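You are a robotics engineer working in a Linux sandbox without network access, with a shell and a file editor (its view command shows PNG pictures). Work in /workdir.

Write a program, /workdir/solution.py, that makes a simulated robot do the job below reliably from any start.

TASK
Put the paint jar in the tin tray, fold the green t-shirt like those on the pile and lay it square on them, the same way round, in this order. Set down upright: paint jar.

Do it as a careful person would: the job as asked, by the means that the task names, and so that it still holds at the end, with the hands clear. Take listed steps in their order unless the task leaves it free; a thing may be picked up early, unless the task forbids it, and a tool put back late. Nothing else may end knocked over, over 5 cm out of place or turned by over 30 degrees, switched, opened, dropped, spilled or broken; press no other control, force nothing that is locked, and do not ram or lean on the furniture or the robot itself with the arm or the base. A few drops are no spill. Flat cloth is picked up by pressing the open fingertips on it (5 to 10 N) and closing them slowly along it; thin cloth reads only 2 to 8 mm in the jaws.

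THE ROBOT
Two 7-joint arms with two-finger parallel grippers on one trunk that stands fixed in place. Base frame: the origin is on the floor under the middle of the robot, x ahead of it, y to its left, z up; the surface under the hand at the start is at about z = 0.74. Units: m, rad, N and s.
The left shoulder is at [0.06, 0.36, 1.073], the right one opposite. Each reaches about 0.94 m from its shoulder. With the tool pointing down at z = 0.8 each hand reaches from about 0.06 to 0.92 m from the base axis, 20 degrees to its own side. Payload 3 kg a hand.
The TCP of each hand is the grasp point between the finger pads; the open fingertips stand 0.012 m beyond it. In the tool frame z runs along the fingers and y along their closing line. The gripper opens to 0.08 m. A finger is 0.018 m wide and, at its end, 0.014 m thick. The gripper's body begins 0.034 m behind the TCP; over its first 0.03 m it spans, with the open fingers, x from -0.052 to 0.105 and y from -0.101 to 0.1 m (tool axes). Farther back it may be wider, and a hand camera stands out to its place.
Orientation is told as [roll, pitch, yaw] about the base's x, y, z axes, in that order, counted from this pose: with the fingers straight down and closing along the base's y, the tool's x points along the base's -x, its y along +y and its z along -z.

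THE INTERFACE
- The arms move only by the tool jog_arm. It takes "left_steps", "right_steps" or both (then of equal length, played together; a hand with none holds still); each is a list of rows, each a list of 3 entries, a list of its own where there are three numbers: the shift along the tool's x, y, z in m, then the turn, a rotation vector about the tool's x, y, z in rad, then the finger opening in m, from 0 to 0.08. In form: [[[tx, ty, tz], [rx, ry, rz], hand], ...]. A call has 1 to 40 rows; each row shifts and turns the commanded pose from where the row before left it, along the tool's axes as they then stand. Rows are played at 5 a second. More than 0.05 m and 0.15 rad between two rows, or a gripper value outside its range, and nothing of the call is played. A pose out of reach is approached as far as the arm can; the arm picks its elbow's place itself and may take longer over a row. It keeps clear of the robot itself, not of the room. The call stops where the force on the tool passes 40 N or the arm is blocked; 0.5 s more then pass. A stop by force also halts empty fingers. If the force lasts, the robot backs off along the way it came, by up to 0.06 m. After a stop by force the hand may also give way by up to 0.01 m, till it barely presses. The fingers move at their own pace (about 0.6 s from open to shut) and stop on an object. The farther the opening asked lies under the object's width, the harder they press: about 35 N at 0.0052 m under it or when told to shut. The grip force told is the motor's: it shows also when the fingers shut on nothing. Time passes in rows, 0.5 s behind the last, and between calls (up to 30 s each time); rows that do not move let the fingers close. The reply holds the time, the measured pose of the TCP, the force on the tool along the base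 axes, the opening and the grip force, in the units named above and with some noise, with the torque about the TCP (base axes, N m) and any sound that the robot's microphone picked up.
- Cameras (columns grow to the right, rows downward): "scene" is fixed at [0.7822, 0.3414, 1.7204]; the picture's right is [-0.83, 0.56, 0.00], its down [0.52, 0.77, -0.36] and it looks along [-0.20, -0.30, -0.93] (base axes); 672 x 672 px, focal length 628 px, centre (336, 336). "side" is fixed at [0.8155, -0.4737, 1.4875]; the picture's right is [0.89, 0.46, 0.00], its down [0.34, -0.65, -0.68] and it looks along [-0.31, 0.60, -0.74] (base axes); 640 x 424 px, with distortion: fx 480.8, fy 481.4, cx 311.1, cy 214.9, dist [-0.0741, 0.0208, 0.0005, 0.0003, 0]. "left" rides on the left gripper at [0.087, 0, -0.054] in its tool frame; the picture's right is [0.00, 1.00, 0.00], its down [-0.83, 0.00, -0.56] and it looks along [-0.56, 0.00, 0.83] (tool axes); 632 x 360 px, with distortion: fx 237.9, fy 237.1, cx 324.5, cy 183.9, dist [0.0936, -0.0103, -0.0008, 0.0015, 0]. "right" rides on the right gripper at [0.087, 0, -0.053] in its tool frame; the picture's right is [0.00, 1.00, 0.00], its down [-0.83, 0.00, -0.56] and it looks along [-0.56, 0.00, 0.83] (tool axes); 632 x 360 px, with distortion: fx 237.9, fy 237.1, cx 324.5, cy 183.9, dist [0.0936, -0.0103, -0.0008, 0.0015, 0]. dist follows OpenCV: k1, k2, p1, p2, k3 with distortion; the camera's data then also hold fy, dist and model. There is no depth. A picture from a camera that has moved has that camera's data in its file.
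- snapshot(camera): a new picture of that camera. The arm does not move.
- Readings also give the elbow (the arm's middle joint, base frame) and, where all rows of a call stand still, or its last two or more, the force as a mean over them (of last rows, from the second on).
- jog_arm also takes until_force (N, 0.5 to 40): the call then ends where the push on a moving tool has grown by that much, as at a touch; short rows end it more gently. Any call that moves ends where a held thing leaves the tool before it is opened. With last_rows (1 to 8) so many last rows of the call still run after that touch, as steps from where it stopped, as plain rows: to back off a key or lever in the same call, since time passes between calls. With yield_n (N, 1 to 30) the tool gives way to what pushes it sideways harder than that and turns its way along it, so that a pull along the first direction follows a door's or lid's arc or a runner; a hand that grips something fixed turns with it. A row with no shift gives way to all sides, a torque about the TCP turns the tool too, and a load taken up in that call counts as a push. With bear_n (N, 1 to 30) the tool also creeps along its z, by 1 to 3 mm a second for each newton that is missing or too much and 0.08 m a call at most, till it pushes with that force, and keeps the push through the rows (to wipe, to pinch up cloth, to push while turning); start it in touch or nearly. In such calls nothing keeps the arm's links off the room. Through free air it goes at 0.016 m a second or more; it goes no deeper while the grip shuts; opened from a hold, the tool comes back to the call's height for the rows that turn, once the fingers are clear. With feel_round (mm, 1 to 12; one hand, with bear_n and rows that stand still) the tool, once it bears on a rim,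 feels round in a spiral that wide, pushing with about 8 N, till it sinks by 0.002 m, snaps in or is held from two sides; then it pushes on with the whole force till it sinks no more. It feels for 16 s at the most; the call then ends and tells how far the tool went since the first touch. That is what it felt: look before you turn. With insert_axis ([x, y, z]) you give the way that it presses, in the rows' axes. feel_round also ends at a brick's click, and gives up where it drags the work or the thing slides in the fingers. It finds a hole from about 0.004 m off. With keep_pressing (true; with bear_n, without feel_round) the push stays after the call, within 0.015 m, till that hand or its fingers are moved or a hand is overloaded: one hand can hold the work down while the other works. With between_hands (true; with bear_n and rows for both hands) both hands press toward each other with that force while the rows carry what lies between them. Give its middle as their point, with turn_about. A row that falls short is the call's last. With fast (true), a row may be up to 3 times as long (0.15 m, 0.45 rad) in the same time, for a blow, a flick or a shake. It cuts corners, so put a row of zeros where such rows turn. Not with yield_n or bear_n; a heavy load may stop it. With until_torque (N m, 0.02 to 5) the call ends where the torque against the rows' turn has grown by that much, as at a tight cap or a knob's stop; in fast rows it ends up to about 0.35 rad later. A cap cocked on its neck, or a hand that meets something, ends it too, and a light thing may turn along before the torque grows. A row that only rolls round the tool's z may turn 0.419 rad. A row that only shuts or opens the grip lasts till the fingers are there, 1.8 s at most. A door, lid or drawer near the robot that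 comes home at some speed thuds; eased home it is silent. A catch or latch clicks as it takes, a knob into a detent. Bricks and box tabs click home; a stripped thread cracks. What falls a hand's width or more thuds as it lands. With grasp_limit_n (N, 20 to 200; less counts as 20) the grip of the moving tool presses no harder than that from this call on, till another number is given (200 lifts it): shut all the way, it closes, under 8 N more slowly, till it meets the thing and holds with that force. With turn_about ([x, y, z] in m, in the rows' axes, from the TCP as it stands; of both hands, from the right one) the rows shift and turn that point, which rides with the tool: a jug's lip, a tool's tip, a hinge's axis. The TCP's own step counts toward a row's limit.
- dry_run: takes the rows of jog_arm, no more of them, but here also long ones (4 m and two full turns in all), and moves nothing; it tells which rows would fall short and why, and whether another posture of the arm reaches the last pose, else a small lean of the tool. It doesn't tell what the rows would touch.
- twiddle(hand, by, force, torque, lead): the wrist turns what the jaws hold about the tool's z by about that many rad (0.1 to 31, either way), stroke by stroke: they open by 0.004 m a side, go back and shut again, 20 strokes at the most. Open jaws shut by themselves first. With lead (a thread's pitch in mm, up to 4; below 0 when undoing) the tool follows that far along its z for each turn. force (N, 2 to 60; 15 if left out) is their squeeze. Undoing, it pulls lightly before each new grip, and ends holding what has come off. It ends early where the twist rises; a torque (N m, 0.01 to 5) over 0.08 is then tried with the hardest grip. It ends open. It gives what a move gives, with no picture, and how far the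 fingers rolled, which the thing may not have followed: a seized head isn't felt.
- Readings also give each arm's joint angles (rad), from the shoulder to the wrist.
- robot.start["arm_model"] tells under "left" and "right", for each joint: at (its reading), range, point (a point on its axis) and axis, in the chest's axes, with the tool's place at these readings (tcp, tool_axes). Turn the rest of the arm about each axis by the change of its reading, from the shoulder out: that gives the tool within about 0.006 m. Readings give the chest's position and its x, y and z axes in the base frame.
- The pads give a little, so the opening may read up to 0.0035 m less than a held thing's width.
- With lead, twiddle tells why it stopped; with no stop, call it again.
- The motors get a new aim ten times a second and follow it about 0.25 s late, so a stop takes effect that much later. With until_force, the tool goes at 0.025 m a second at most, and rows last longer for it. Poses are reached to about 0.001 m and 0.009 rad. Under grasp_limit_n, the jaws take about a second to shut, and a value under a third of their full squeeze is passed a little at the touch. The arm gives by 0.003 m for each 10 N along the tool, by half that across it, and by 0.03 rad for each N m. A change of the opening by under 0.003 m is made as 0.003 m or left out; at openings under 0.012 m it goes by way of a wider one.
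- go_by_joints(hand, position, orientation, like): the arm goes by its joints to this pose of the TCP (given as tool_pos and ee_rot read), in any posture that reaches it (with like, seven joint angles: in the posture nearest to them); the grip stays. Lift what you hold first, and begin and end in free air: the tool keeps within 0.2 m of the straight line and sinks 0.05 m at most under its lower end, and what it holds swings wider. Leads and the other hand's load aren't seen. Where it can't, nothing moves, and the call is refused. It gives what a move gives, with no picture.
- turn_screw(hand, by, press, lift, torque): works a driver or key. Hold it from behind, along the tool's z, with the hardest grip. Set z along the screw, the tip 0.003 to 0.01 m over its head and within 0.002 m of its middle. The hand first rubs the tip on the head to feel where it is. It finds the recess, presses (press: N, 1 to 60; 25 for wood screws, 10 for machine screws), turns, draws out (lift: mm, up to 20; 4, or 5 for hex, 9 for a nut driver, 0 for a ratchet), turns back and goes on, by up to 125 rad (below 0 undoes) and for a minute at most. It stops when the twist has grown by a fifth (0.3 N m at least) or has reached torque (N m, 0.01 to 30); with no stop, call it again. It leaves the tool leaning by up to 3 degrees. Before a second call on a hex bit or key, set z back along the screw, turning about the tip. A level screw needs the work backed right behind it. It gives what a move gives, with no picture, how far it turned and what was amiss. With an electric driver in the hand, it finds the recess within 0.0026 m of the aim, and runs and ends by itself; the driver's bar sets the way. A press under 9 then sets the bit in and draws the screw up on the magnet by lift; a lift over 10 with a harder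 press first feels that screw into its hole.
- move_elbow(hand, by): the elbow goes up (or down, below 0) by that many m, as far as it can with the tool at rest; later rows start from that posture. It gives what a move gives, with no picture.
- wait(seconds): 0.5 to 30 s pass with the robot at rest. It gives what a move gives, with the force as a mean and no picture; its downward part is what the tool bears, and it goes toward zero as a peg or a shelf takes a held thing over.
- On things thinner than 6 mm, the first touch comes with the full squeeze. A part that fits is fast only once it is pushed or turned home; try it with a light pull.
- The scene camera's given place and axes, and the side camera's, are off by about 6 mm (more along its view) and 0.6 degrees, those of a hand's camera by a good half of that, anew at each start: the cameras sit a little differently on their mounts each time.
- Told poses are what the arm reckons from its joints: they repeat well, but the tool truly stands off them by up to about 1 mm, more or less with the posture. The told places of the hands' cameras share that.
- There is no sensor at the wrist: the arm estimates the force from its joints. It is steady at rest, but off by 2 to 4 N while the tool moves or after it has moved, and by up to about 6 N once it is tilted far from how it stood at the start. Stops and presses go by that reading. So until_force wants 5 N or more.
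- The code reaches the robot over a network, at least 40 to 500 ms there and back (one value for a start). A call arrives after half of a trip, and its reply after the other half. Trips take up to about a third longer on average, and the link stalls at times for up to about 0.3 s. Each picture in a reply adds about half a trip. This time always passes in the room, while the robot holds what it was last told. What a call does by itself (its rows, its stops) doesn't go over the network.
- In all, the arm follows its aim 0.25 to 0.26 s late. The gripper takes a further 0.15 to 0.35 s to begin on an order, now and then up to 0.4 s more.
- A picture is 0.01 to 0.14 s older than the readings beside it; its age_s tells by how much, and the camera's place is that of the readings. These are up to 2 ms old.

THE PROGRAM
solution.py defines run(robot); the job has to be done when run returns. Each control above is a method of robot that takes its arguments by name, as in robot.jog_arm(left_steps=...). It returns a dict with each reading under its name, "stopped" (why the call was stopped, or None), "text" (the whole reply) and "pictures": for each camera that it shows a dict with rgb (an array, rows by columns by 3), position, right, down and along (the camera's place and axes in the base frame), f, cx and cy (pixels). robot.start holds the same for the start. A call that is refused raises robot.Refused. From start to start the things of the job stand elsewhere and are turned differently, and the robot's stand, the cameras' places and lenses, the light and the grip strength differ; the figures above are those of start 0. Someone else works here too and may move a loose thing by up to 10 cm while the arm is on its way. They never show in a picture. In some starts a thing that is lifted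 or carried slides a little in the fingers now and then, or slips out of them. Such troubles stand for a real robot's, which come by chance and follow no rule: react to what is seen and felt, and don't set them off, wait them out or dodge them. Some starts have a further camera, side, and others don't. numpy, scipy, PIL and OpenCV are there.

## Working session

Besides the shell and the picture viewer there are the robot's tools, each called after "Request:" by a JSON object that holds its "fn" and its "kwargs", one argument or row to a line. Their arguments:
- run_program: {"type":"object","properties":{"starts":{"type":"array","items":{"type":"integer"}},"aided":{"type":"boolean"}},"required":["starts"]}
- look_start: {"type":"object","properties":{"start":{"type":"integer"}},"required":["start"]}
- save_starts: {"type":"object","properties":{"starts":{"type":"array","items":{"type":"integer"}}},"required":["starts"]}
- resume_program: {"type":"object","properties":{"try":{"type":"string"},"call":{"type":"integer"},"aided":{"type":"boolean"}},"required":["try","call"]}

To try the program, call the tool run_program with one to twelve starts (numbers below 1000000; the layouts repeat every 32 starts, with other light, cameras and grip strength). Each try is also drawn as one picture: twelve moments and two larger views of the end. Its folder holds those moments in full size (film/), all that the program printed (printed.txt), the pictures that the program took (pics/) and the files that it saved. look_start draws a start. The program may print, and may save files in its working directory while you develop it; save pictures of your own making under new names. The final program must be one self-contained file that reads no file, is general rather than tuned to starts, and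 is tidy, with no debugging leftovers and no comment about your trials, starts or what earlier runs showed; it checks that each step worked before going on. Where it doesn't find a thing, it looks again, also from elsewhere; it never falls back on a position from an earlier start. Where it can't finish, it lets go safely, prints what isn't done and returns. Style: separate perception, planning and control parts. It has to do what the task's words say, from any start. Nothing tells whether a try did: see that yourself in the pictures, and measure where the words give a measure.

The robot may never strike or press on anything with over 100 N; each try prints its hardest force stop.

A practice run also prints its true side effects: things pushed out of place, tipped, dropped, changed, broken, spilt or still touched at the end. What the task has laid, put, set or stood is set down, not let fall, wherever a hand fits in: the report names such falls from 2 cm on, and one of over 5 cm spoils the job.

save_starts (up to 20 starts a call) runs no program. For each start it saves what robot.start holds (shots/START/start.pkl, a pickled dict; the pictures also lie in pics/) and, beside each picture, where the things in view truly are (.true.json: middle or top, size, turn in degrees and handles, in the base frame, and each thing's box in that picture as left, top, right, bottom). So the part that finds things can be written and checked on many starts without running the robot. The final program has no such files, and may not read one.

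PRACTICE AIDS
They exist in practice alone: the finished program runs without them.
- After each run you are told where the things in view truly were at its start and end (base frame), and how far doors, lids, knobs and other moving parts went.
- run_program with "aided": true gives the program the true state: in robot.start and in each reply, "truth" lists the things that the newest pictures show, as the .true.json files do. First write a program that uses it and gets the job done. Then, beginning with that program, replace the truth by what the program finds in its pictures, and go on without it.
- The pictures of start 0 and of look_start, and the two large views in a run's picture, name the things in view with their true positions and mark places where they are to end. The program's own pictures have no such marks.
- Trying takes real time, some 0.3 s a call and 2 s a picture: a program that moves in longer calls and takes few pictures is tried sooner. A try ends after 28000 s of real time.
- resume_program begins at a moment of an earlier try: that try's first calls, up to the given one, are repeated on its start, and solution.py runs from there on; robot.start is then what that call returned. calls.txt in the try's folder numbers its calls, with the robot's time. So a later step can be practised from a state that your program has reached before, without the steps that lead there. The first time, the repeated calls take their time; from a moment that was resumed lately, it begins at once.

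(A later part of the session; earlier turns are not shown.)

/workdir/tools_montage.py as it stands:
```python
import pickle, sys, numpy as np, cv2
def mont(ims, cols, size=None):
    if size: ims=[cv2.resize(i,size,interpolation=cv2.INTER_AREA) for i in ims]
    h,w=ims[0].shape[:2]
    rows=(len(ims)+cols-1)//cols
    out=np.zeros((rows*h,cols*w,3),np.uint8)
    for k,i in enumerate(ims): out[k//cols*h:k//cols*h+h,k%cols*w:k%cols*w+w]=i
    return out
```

View /workdir/tmp/m0.png

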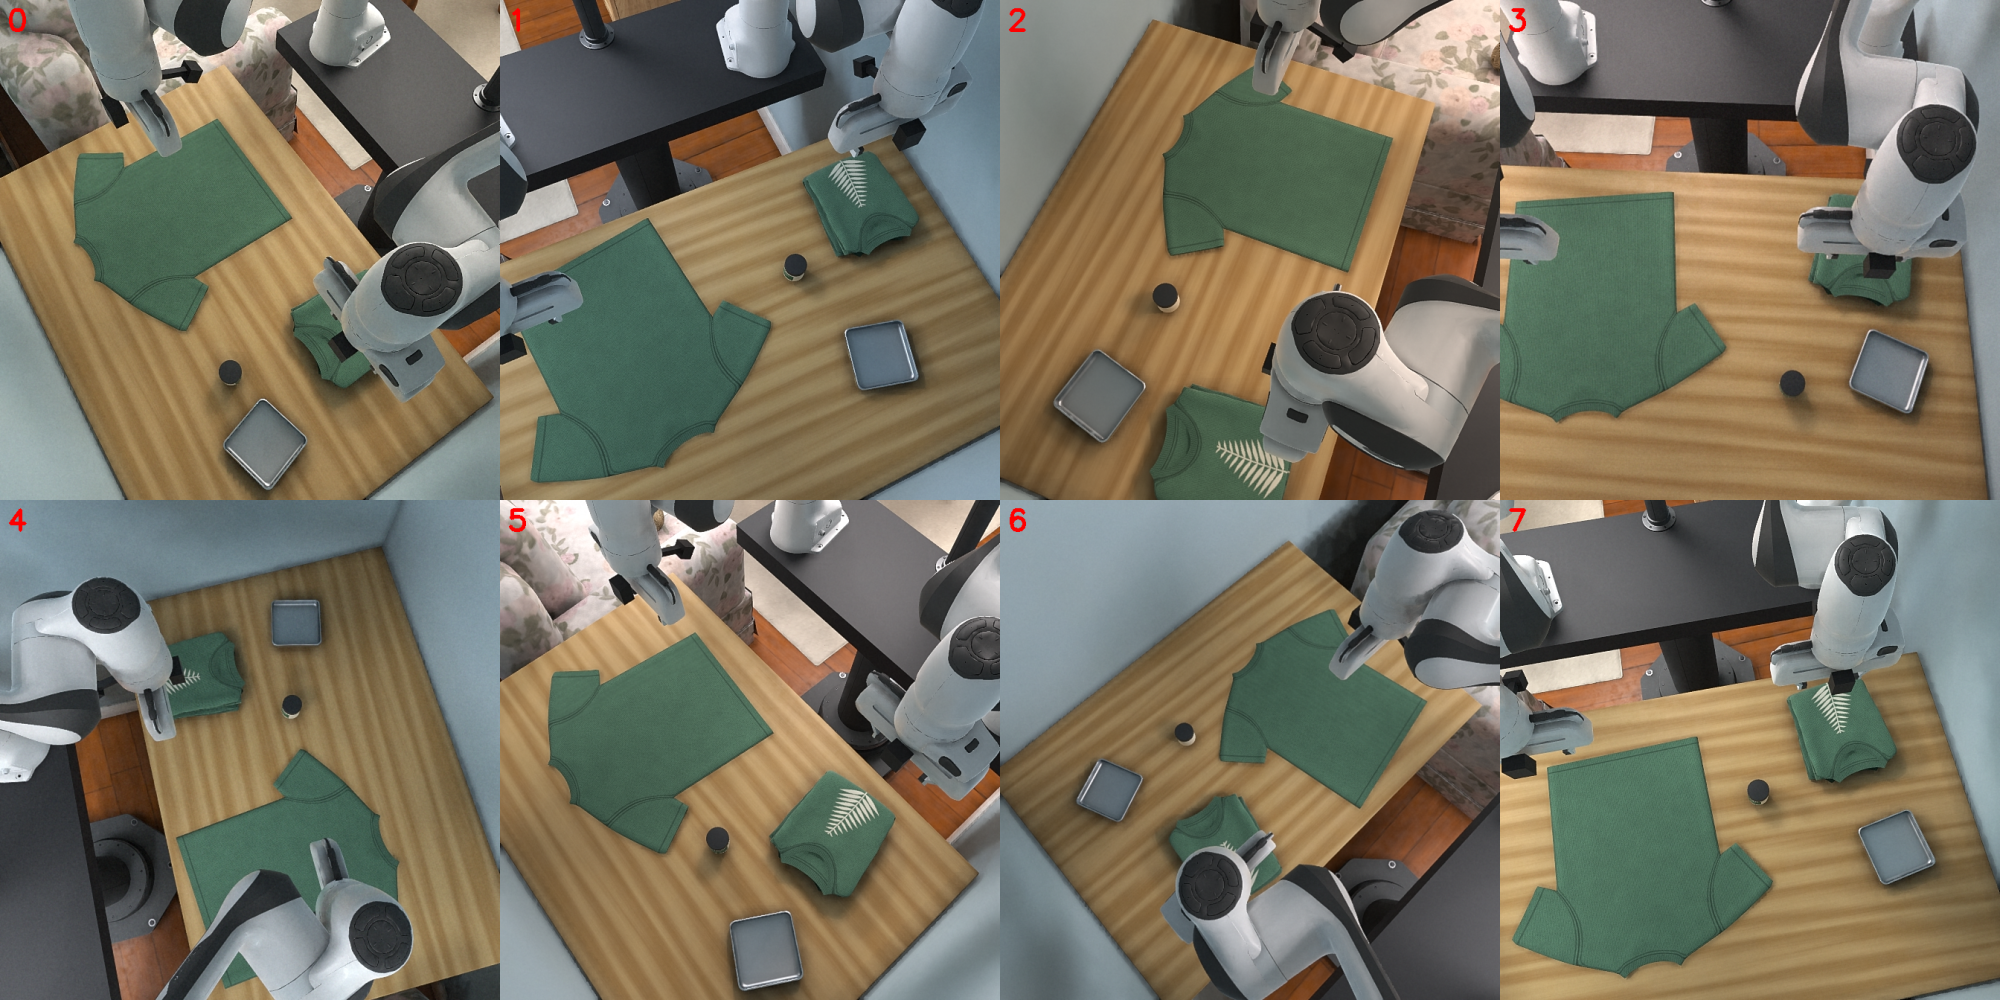

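View /workdir/tmp/m8.png

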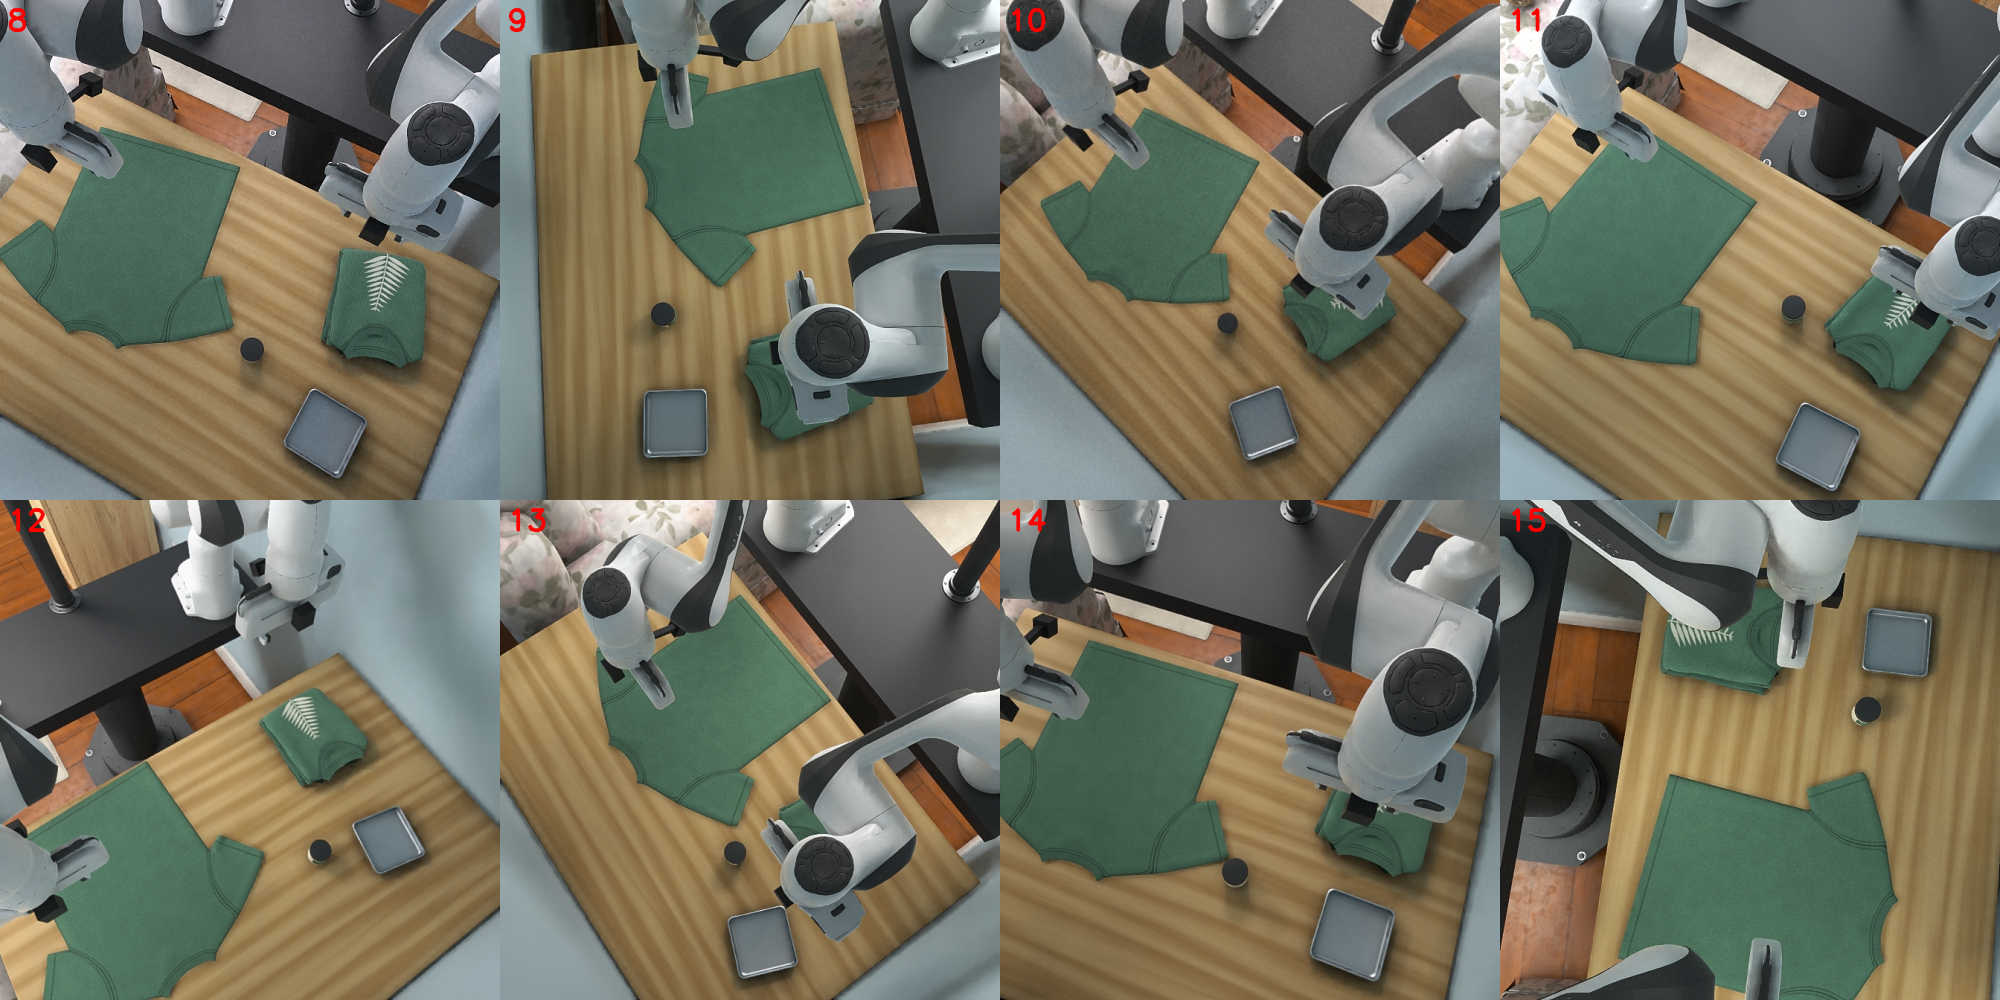

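View /workdir/tmp/m16.png

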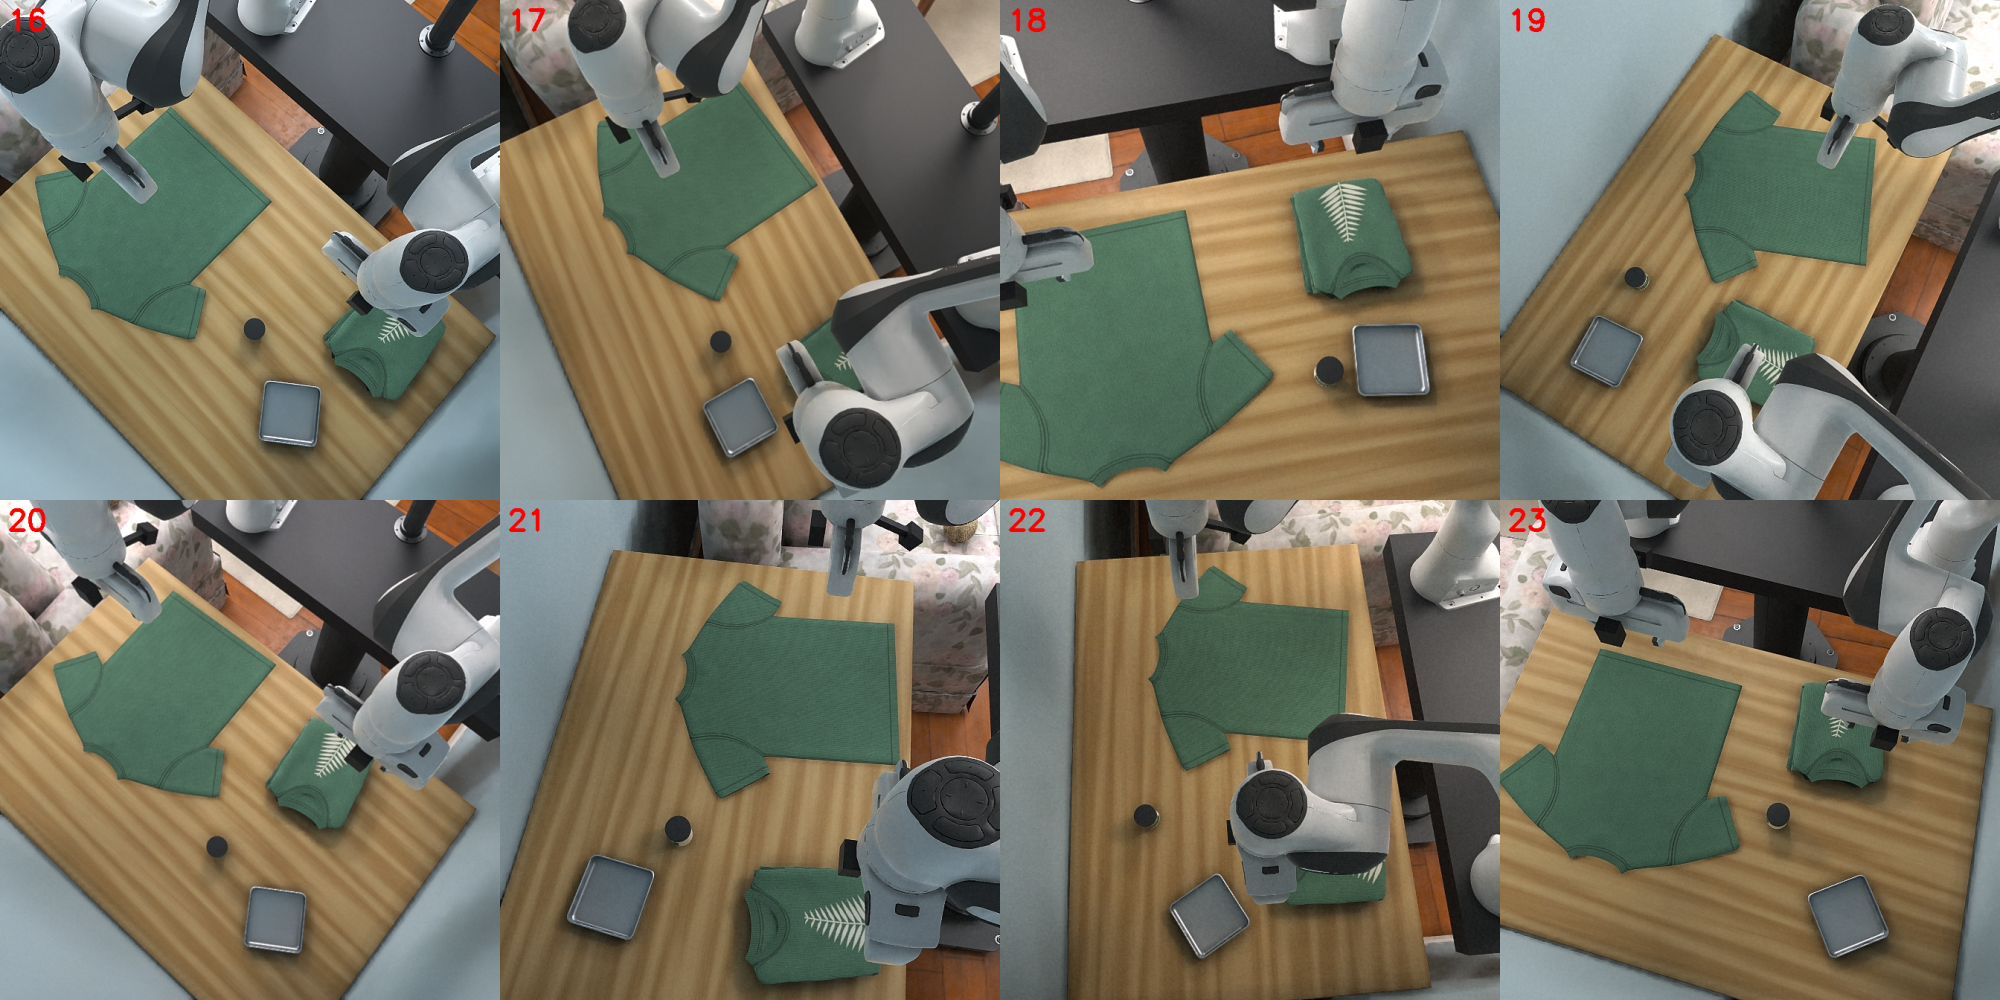

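View /workdir/tmp/m24.png

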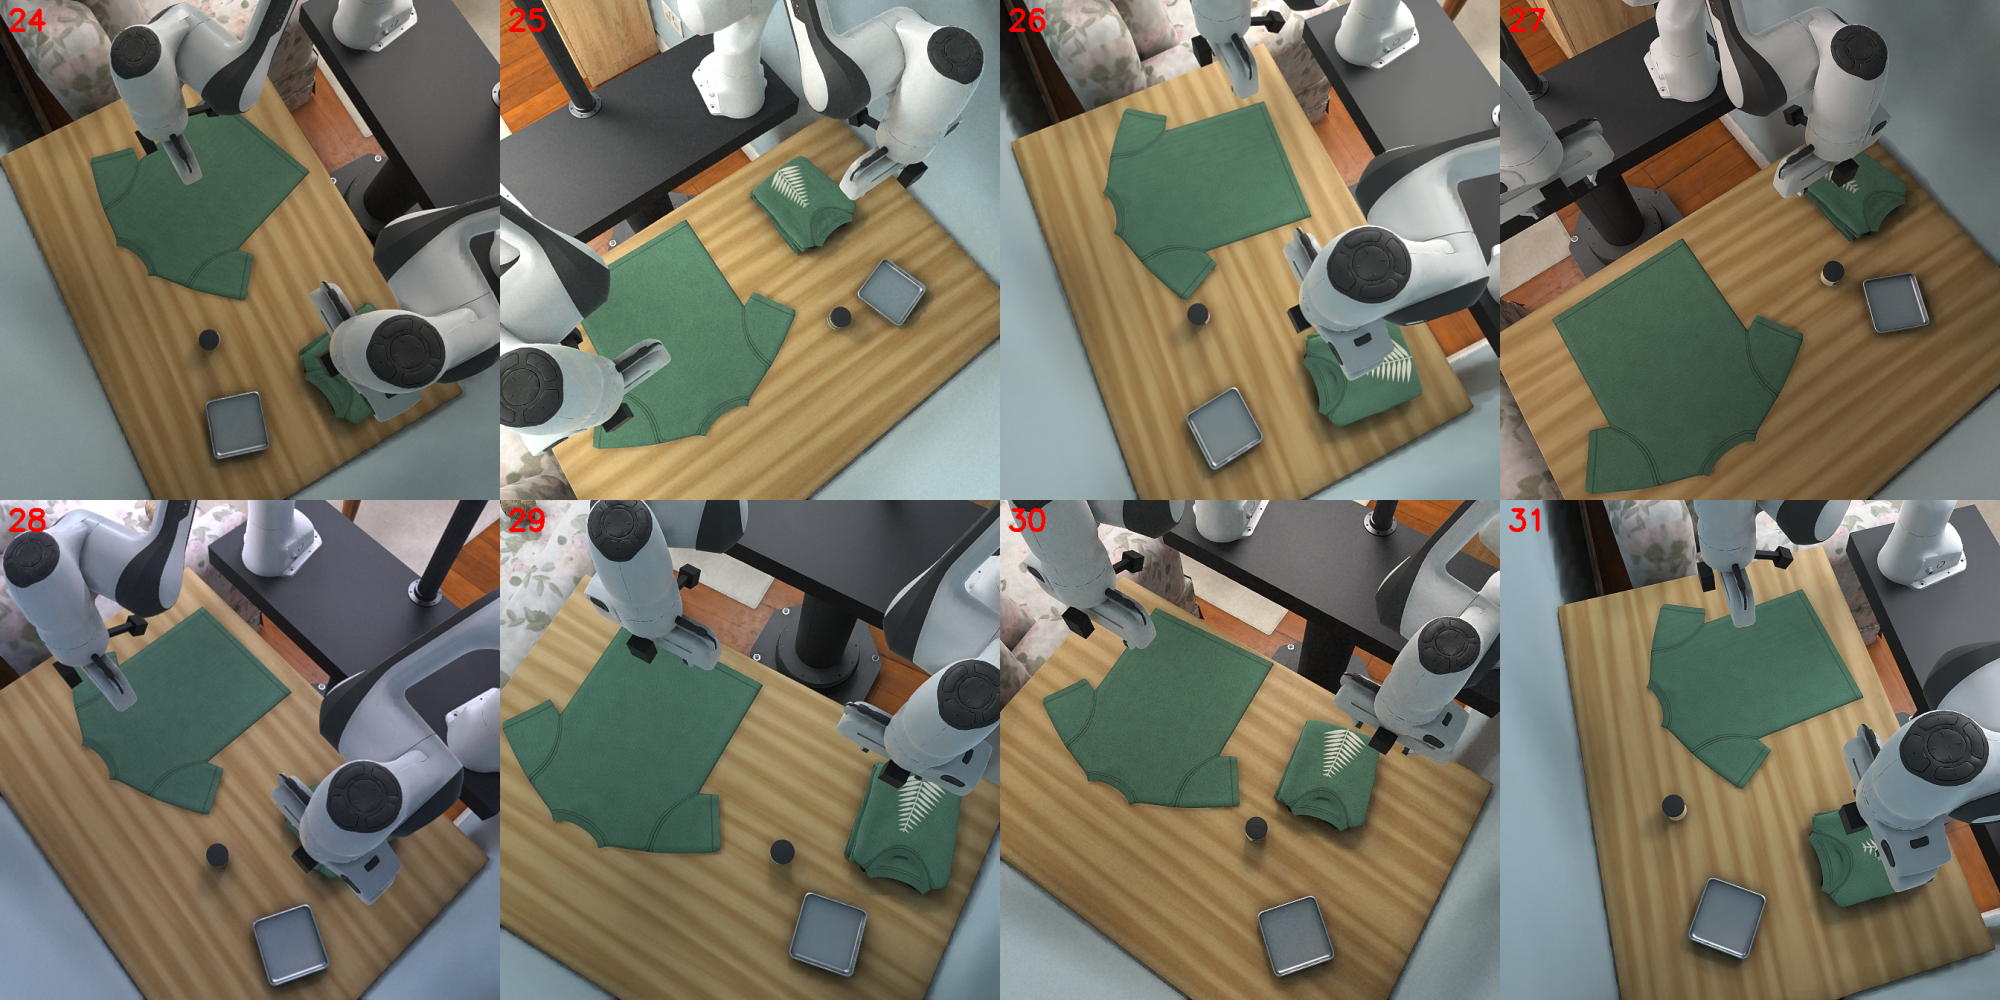

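```bash
cd /workdir; mkdir -p dev; cat > dev/base.py <<'E'
import time, pickle, json
import numpy as np, cv2
from scipy.spatial.transform import Rotation as Rot

R0 = np.diag([-1.0, 1.0, -1.0])
SIDES = ("left", "right")

def rot_from_rpy(rpy):
    return Rot.from_euler("xyz", rpy).as_matrix() @ R0

def tool_rot(yaw=0.0, pitch=0.0, roll=0.0):
    return rot_from_rpy([roll, pitch, yaw])

def project(cam, pts):
    d = np.asarray(pts, float) - cam["position"]
    z = d @ cam["along"]
    zz = np.where(z > 1e-3, z, np.nan)
    x, y = d @ cam["right"] / zz, d @ cam["down"] / zz
    if cam.get("dist") is not None:
        k1, k2, p1, p2, k3 = cam["dist"]
        r2 = x * x + y * y
        g = 1 + r2 * (k1 + r2 * (k2 + r2 * k3))
        x, y = (x * g + 2 * p1 * x * y + p2 * (r2 + 2 * x * x), y * g + p1 * (r2 + 2 * y * y) + 2 * p2 * x * y)
        x = np.where(r2 < 3.0, x, np.nan)
    return np.stack([cam["f"] * x + cam["cx"], cam.get("fy", cam["f"]) * y + cam["cy"]], -1)

def ortho(cam, z, x0=0.2, x1=1.1, y0=-0.6, y1=0.6, res=0.0015):
    xs = np.arange(x1, x0, -res); ys = np.arange(y1, y0, -res)
    X, Y = np.meshgrid(xs, ys, indexing="ij")
    uv = np.nan_to_num(project(cam, np.stack([X, Y, np.full_like(X, z)], -1)), nan=-10).astype(np.float32)
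    return cv2.remap(cam["rgb"], uv[..., 0], uv[..., 1], cv2.INTER_LINEAR)

class Ctl:
    def __init__(s, robot):
        s.r = robot; s.last = robot.start; s.n = 0
        s.grip = {h: (0.08 if s.last[h + "_width"] > 0.07 else (0.0 if s.last[h+"_finger_force"]>5 else s.last[h+"_width"])) for h in SIDES}
        s.t0 = time.time()
    def pose(s, h):
        return np.array(s.last[h + "_tool_pos"], float), rot_from_rpy(s.last[h + "_ee_rot"])
    def say(s, tag):
        l = s.last
        print(f"[{tag}] t={l['clock']:.1f} real={time.time()-s.t0:.0f} stop={l['stopped']}")
        for h in SIDES:
            print("    ", h, l[h+"_tool_pos"], l[h+"_ee_rot"], "F", l[h+"_wrist_force"], "w", l[h+"_width"], l[h+"_finger_force"])
    def play(s, paths, **kw):
        """paths: hand -> list of (p, R, grip) absolute rows."""
        n = max(len(v) for v in paths.values())
        rows = {}
        for h, path in paths.items():
            p, R = s.pose(h); out = []
            path = list(path) + [path[-1]] * (n - len(path))
            for q, Q, g in path:
                out.append([(R.T @ (q - p)).tolist(), Rot.from_matrix(R.T @ Q).as_rotvec().tolist(), float(g)])
                p, R = q, Q
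            rows[h] = out; s.grip[h] = path[-1][2]
        for i in range(0, n, 40):
            s.last = s.r.jog_arm(**{h + "_steps": v[i:i + 40] for h, v in rows.items()}, **kw)
            if s.last["stopped"]: break
        return s.last
    def through(s, goals, step=0.04, turn=0.13, **kw):
        """goals: hand -> list of (p, R|None, grip|None) waypoints, equal length."""
        cur = {h: (*s.pose(h), s.grip[h]) for h in goals}
        paths = {h: [] for h in goals}
        for k in range(max(len(v) for v in goals.values())):
            nxt = {}; n = 1
            for h, v in goals.items():
                w = tuple(v[min(k, len(v) - 1)]) + (None, None)
                p, R, g = cur[h]
                q = p if w[0] is None else np.array(w[0], float); Q = R if w[1] is None else w[1]; G = g if w[2] is None else w[2]
                rv = Rot.from_matrix(R.T @ Q).as_rotvec()
                nxt[h] = (q, Q, G, rv)
                n = max(n, int(np.ceil(np.linalg.norm(q - p) / step)), int(np.ceil(np.linalg.norm(rv) / turn)))
            for h in goals:
                p, R, g = cur[h]; q, Q, G, rv = nxt[h]
                for i in range(1, n + 1):
                    t = i / n
                    paths[h].append((p + t * (q - p), R @ Rot.from_rotvec(rv * t).as_matrix(), G))
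                cur[h] = (q, Q, G)
        return s.play(paths, **kw)
    def go(s, h, *wps, **kw):
        return s.through({h: list(wps)}, **kw)
    def snap(s, cam, name=None):
        r = s.r.snapshot(camera=cam)
        pic = r["pictures"][cam]
        if name:
            cv2.imwrite(f"{name}.png", pic["rgb"][..., ::-1])
            pickle.dump((pic, r.get("truth")), open(f"{name}.pkl", "wb"))
        s.truth = r.get("truth")
        return pic
E
cat > dev/e1.py <<'E'

def run(robot):
    c = Ctl(robot)
    print(robot.start.get("truth"))
    c.through({"left": [([0.45, 0.28, 1.0], tool_rot(0, 0.59))], "right": [([0.55, -0.17, 1.15], tool_rot(0, 0.59))]}); c.say("look")
    print(c.last["text"]); print(list(c.last["pictures"]))
    c.snap("left", "a_left"); c.snap("right", "a_right")
    c.go("left", ([0.53, 0.28, 0.87], tool_rot(0, 0.59))); c.snap("left", "b_left"); c.say("near")
    c.go("left", ([0.45, 0.15, 0.86], tool_rot(1.2, 0.0))); c.snap("left", "c_left"); c.say("near")
    c.through({"left": [([0.35, 0.4, 1.15], tool_rot(0, 0))], "right": [([0.48, -0.30, 0.78], tool_rot(0, 0), 0.05)]}); c.say("above")
    c.go("right", ([0.48, -0.30, 0.74],), step=0.005, until_force=6); c.say("touch")
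    c.last = robot.jog_arm(right_steps=[[[0,0,0],[0,0,0],0.05]]*5, bear_n=7); c.say("bear"); print(c.last["text"])
    c.snap("right", "d_right")
    c.last = robot.jog_arm(right_steps=[[[0,0,0],[0,0,0],w] for w in np.linspace(0.045,0,10)], bear_n=7); c.say("pinch"); print(c.last["text"])
    c.grip["right"] = 0
    c.snap("right", "e_right"); c.snap("scene", "e_scene"); c.snap("side", "e_side")
    c.go("right", ([0.48, -0.28, 0.82],), step=0.015); c.say("lift")
    c.snap("right", "f_right"); c.snap("scene", "f_scene"); c.snap("side", "f_side")
    print(c.truth)
E
cat dev/base.py dev/e1.py > solution.py
```

```text
(no output)
```

Request:
{"fn": "run_program", "kwargs": {
  "starts": [0],
  "aided": true
}}

```text
start 0: the program ran to its end; ended at 34 s after 19 calls; force stops 0; side effects: tee is still touched; picture: runs/003_start0/film.png
truly, at the start (base frame, m): paint jar middle [0.762, 0.219, 0.764], turned -107.0 degrees; tin tray top [0.775, 0.363, 0.744], turned -75.0 degrees; green t-shirt middle [0.687, -0.167, 0.742], its own corners (two of the hem, then the upper outer ends) [[0.455, -0.332, 0.742], [0.456, 0.001, 0.742], [0.803, 0.085, 0.743], [0.801, -0.42, 0.743]], the middle of its top edge [0.89, -0.168, 0.742], 100% lying open; folded green t-shirt middle [0.506, 0.278, 0.771], turned -92.0 degrees; folded green t-shirt middle [0.504, 0.267, 0.75], turned -94.0 degrees; tin tray middle [0.775, 0.363, 0.75], turned -75.0 degrees
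truly, at the end (base frame, m): paint jar middle [0.762, 0.219, 0.764], turned -107.0 degrees; tin tray top [0.775, 0.363, 0.744], turned -75.0 degrees; green t-shirt middle [0.677, -0.174, 0.748], its own corners (two of the hem, then the upper outer ends) [[0.455, -0.29, 0.788], [0.441, -0.024, 0.742], [0.785, 0.078, 0.742], [0.781, -0.42, 0.742]], the middle of its top edge [0.88, -0.172, 0.742], 98% lying open; folded green t-shirt middle [0.506, 0.278, 0.771], turned -92.0 degrees; folded green t-shirt middle [0.504, 0.267, 0.75], turned -94.0 degrees
ger_force: 0.1
right_joint angles: [0.12, 0.421, 0.024, 2.48, 0.042, 0.417, 0.106]
right_elbow: [0.263, -0.3329, 1.3278]
right joints allow a turn about the tool's z of: [2.618, -4.538]
chest position: [-0.0002, 0.0001, 1.073]
chest axes: [[1.0, 0.0, 0.0002], [0.0, 1.0, -0.0001], [-0.0002, 0.0001, 1.0]]
stops so far: 1
[pinch] t=32.3 real=122 stop=None
     left [0.3799, 0.3275, 1.0657] [-0.009, -0.002, 0.342] F [-0.8, 0.2, 0.5] w 0.08 0.0
     right [0.4815, -0.2961, 0.7555] [0.003, 0.18, -0.007] F [0.9, 1.2, 6.7] w 0.004 8.7
clock: 32.3
left_tool_pos: [0.3799, 0.3275, 1.0657]
left_ee_rot: [-0.009, -0.002, 0.342]
left_wrist_force: [-0.8, 0.2, 0.5]
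left_mean force: [-0.8, 0.15, 0.52]
left_moment: [-0.19, -0.1, -0.01]
left_width: 0.08
left_finger_force: 0.0
left_joint angles: [0.288, -0.744, -0.176, 2.745, -0.126, 1.127, 0.552]
left_elbow: [-0.0831, 0.418, 1.3611]
right_tool_pos: [0.4815, -0.2961, 0.7555]
right_ee_rot: [0.003, 0.18, -0.007]
right_wrist_force: [0.9, 1.2, 6.7]
right_mean force: [0.82, 1.48, 6.98]
right_moment: [-0.25, -0.04, 0.04]
right_width: 0.004
right_finger_force: 8.7
right_joint angles: [0.115, 0.421, 0.028, 2.478, 0.047, 0.419, 0.105]
right_elbow: [0.2629, -0.3341, 1.328]
right joints allow a turn about the tool's z of: [2.618, -4.538]
chest position: [-0.0001, -0.0, 1.073]
chest axes: [[1.0, 0.0, 0.0001], [0.0, 1.0, 0.0], [-0.0001, 0.0, 1.0]]
stops so far: 1
[lift] t=34.1 real=136 stop=None
     left [0.3801, 0.3274, 1.0657] [-0.009, -0.002, 0.342] F [-1.4, -0.1, -1.0] w 0.08 0.0
     right [0.4798, -0.2794, 0.8175] [0.004, 0.181, -0.005] F [0.6, 1.4, 0.2] w 0.0039 7.7
[{'name': 'paint jar', 'centre': [0.762, 0.219, 0.764], 'size': [0.044, 0.044, 0.048], 'yaw': -107.0, 'tilt': 0, 'foot_top_z': [0.74, 0.788]}, {'name': 'tin tray', 'top': [0.775, 0.363, 0.744], 'size': [0.108, 0.108], 'yaw': -75.0}, {'name': 'green t-shirt', 'centre': [0.677, -0.174, 0.748], 'corners': [[0.896, -0.227, 0.742], [0.774, 0.085, 0.743], [0.441, -0.024, 0.742], [0.455, -0.29, 0.788]], 'top_z': 0.819, 'own_corners': [[0.455, -0.29, 0.788], [0.441, -0.024, 0.742], [0.785, 0.078, 0.742], [0.781, -0.42, 0.742]], 'lies_open': 0.98, 'neck': [0.88, -0.172, 0.742]}, {'name': 'folded green t-shirt', 'centre': [0.506, 0.278, 0.771], 'size': [0.189, 0.229, 0.021], 'yaw': -92.0, 'tilt': 0, 'foot_top_z': [0.761, 0.782]}, {'name': 'folded green t-shirt', 'centre': [0.504, 0.267, 0.75], 'size': [0.189, 0.229, 0.021], 'yaw': -94.0,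 'tilt': 0, 'foot_top_z': [0.738, 0.762]}]
```

```bash
cd /workdir; ls -R runs/003_start0; cat runs/003_start0/calls.txt | cut -c1-200; grep -v "^left_\|^right_\|^chest" runs/003_start0/printed.txt | cut -c1-300 | head -60
```

```text
runs/003_start0:
a_left.pkl
a_left.png
a_right.pkl
a_right.png
b_left.pkl
b_left.png
c_left.pkl
c_left.png
calls.txt
d_right.pkl
d_right.png
e_right.pkl
e_right.png
e_scene.pkl
e_scene.png
e_side.pkl
e_side.png
f_right.pkl
f_right.png
f_scene.pkl
f_scene.png
f_side.pkl
f_side.png
film
film.png
pics
printed.txt
solution.py

runs/003_start0/film:
00_0s.png
01_6s.png
02_6s.png
03_16s.png
04_16s.png
05_32s.png
06_32s.png
07_32s.png
08_32s.png
09_34s.png
10_34s.png
11_34s.png

runs/003_start0/pics:
000_left.json
000_left.png
000_right.json
000_right.png
000_scene.json
000_scene.png
000_side.json
000_side.png
002_left.json
002_left.png
003_right.json
003_right.png
005_left.json
005_left.png
008_left.json
008_left.png
013_right.json
013_right.png
016_right.json
016_right.png
017_scene.json
017_scene.png
018_side.json
018_side.png
020_right.json
020_right.png
021_scene.json
021_scene.png
022_side.json
022_side.png
1 1.7 s jog_arm
2 1.7 s snapshot
3 1.8 s snapshot
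4 3.2 s jog_arm
5 3.3 s snapshot
6 6.2 s jog_arm
7 6.2 s snapshot
8 9.3 s jog_arm
9 15.9 s jog_arm
10 17.4 s jog_arm
11 17.5 s snapshot
12 32.3 s jog_arm
13 32.3 s snapshot
14 32.4 s snapshot
15 32.5 s snapshot
16 34.1 s jog_arm
17 34.2 s snapshot
18 34.3 s snapshot
19 34.4 s snapshot
[{'name': 'paint jar', 'centre': [0.762, 0.219, 0.764], 'size': [0.044, 0.044, 0.048], 'yaw': -107.0, 'tilt': 0, 'foot_top_z': [0.74, 0.788]}, {'name': 'tin tray', 'top': [0.775, 0.363, 0.744], 'size': [0.108, 0.108], 'yaw': -75.0}, {'name': 'green t-shirt', 'centre': [0.687, -0.167, 0.742], 'corner
[look] t=1.7 real=2 stop=None
     left [0.4503, 0.2803, 0.9998] [0.002, 0.592, -0.002] F [-2.9, -1.1, 1.2] w 0.08 0.0
     right [0.5501, -0.1697, 1.1507] [-0.002, 0.585, 0.004] F [0.1, 1.7, 2.4] w 0.08 0.2
clock: 1.7
left joints allow a turn about the tool's z of: [3.665, -1.92]
right joints allow a turn about the tool's z of: [1.745, -4.014]
[]
[near] t=3.2 real=6 stop=None
     left [0.5298, 0.2801, 0.8702] [0.002, 0.595, -0.002] F [-2.0, 0.3, 1.0] w 0.08 0.1
     right [0.5501, -0.1698, 1.1509] [-0.001, 0.588, 0.003] F [1.0, 2.0, 1.9] w 0.08 0.0
[near] t=6.2 real=9 stop=None
     left [0.45, 0.1488, 0.8599] [-0.01, 0.0, 1.204] F [-0.1, -0.8, 0.8] w 0.08 0.2
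     right [0.5503, -0.1699, 1.1505] [-0.001, 0.588, 0.003] F [0.3, 0.8, 1.2] w 0.08 0.1
[above] t=9.3 real=12 stop=stopped in row 9 (left hand): the arm was blocked; the commanded pose is now the measured one
     left [0.3801, 0.3277, 1.0657] [-0.009, -0.002, 0.342] F [-1.9, -0.1, 0.5] w 0.08 0.1
     right [0.5, -0.2621, 0.8859] [-0.002, 0.18, -0.004] F [1.8, 2.1, 0.8] w 0.0501 0.1
[touch] t=15.9 real=23 stop=stopped in row 30 (right hand): the force on the tool changed by as much as was asked; the commanded pose now lies on the row's line, as far along as the tool got
     left [0.3799, 0.3275, 1.0657] [-0.009, -0.002, 0.342] F [-0.7, 0.2, 0.5] w 0.08 0.2
     right [0.4815, -0.2955, 0.7558] [-0.002, 0.18, -0.004] F [1.4, 1.0, 3.5] w 0.0501 0.0
[bear] t=17.4 real=33 stop=None
     left [0.3798, 0.3275, 1.0657] [-0.009, -0.002, 0.342] F [-0.8, 0.1, 0.6] w 0.08 0.2
     right [0.4816, -0.2957, 0.7555] [0.0, 0.178, -0.002] F [-1.2, 0.5, 8.2] w 0.0501 0.1
clock: 17.4
right joints allow a turn about the tool's z of: [2.618, -4.538]
stops so far: 1
[pinch] t=32.3 real=122 stop=None
     left [0.3799, 0.3275, 1.0657] [-0.009, -0.002, 0.342] F [-0.8, 0.2, 0.5] w 0.08 0.0
     right [0.4815, -0.2961, 0.7555] [0.003, 0.18, -0.007] F [0.9, 1.2, 6.7] w 0.004 8.7
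clock: 32.3
right joints allow a turn about the tool's z of: [2.618, -4.538]
stops so far: 1
[lift] t=34.1 real=136 stop=None
     left [0.3801, 0.3274, 1.0657] [-0.009, -0.002, 0.342] F [-1.4, -0.1, -1.0] w 0.08 0.0
     right [0.4798, -0.2794, 0.8175] [0.004, 0.181, -0.005] F [0.6, 1.4, 0.2] w 0.0039 7.7
[{'name': 'paint jar', 'centre': [0.762, 0.219, 0.764], 'size': [0.044, 0.044, 0.048], 'yaw': -107.0, 'tilt': 0, 'foot_top_z': [0.74, 0.788]}, {'name': 'tin tray', 'top': [0.775, 0.363, 0.744], 'size': [0.108, 0.108], 'yaw': -75.0}, {'name': 'green t-shirt', 'centre': [0.677, -0.174, 0.748], 'corner
```

View /workdir/runs/003_start0/film.png

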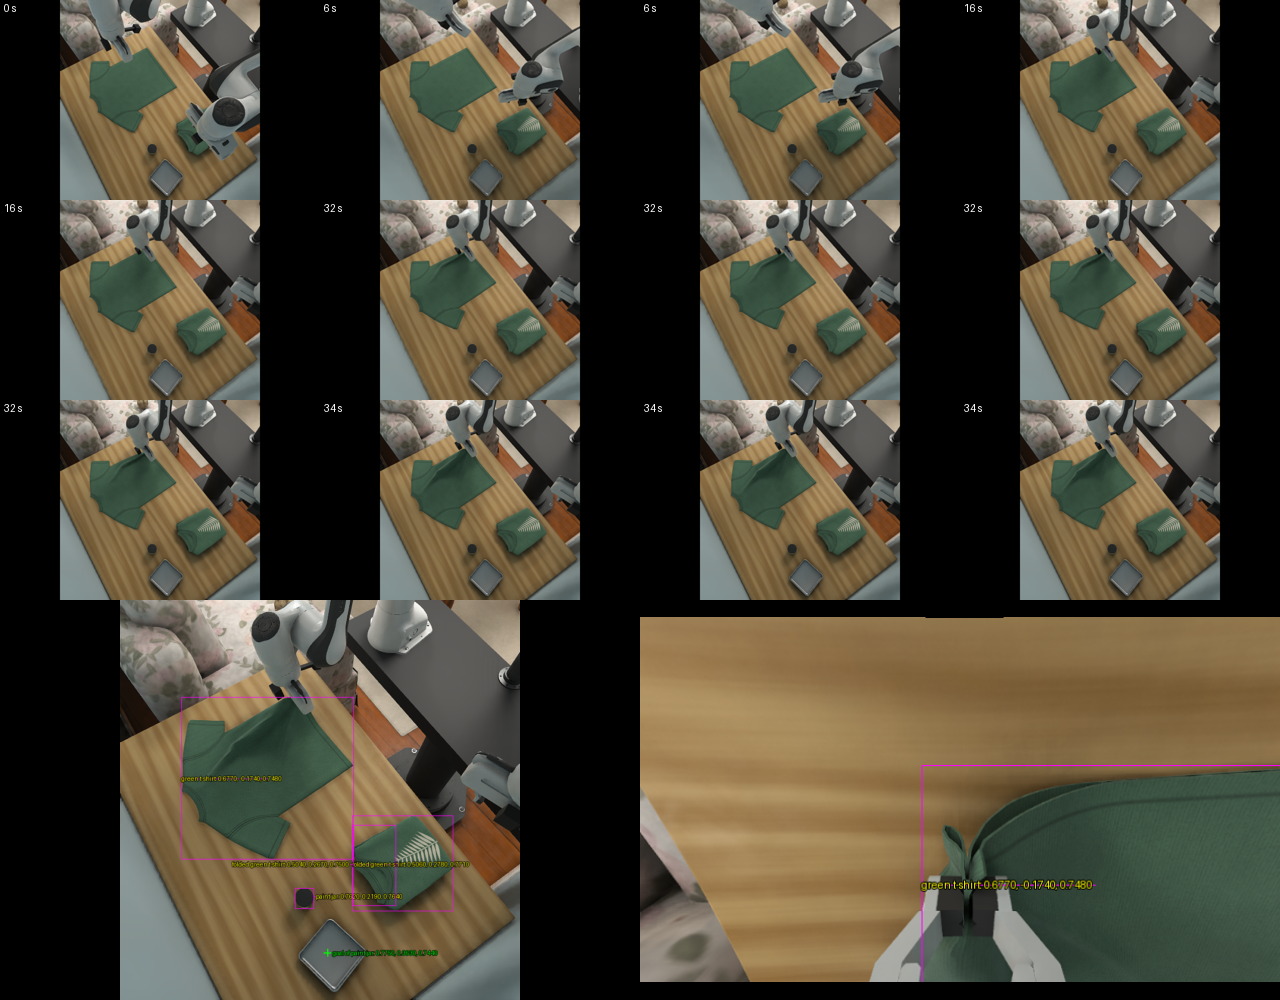

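```bash
cd /workdir; python3 - <<'E'
import cv2, pickle, numpy as np, sys
sys.path.insert(0,'dev')
from base import *
from tools_montage import mont
d='runs/003_start0/'
ims=[cv2.imread(d+n+'.png') for n in ['a_left','b_left','c_left','a_right','d_right','e_right']]
cv2.imwrite('tmp/a.png',mont(ims,2,(948,540)))
s=pickle.load(open('shots/0/start.pkl','rb'))
o1=ortho(s['pictures']['scene'],0.742,x0=0.2,x1=1.2,y0=-0.7,y1=0.7,res=0.0015)
p,_=pickle.load(open(d+'a_right.pkl','rb'))
o2=ortho(p,0.742,x0=0.2,x1=1.2,y0=-0.7,y1=0.7,res=0.0015)
cv2.imwrite('tmp/b.png',np.hstack([o1,o2])[...,::-1])
E
```

```text
(no output)
```

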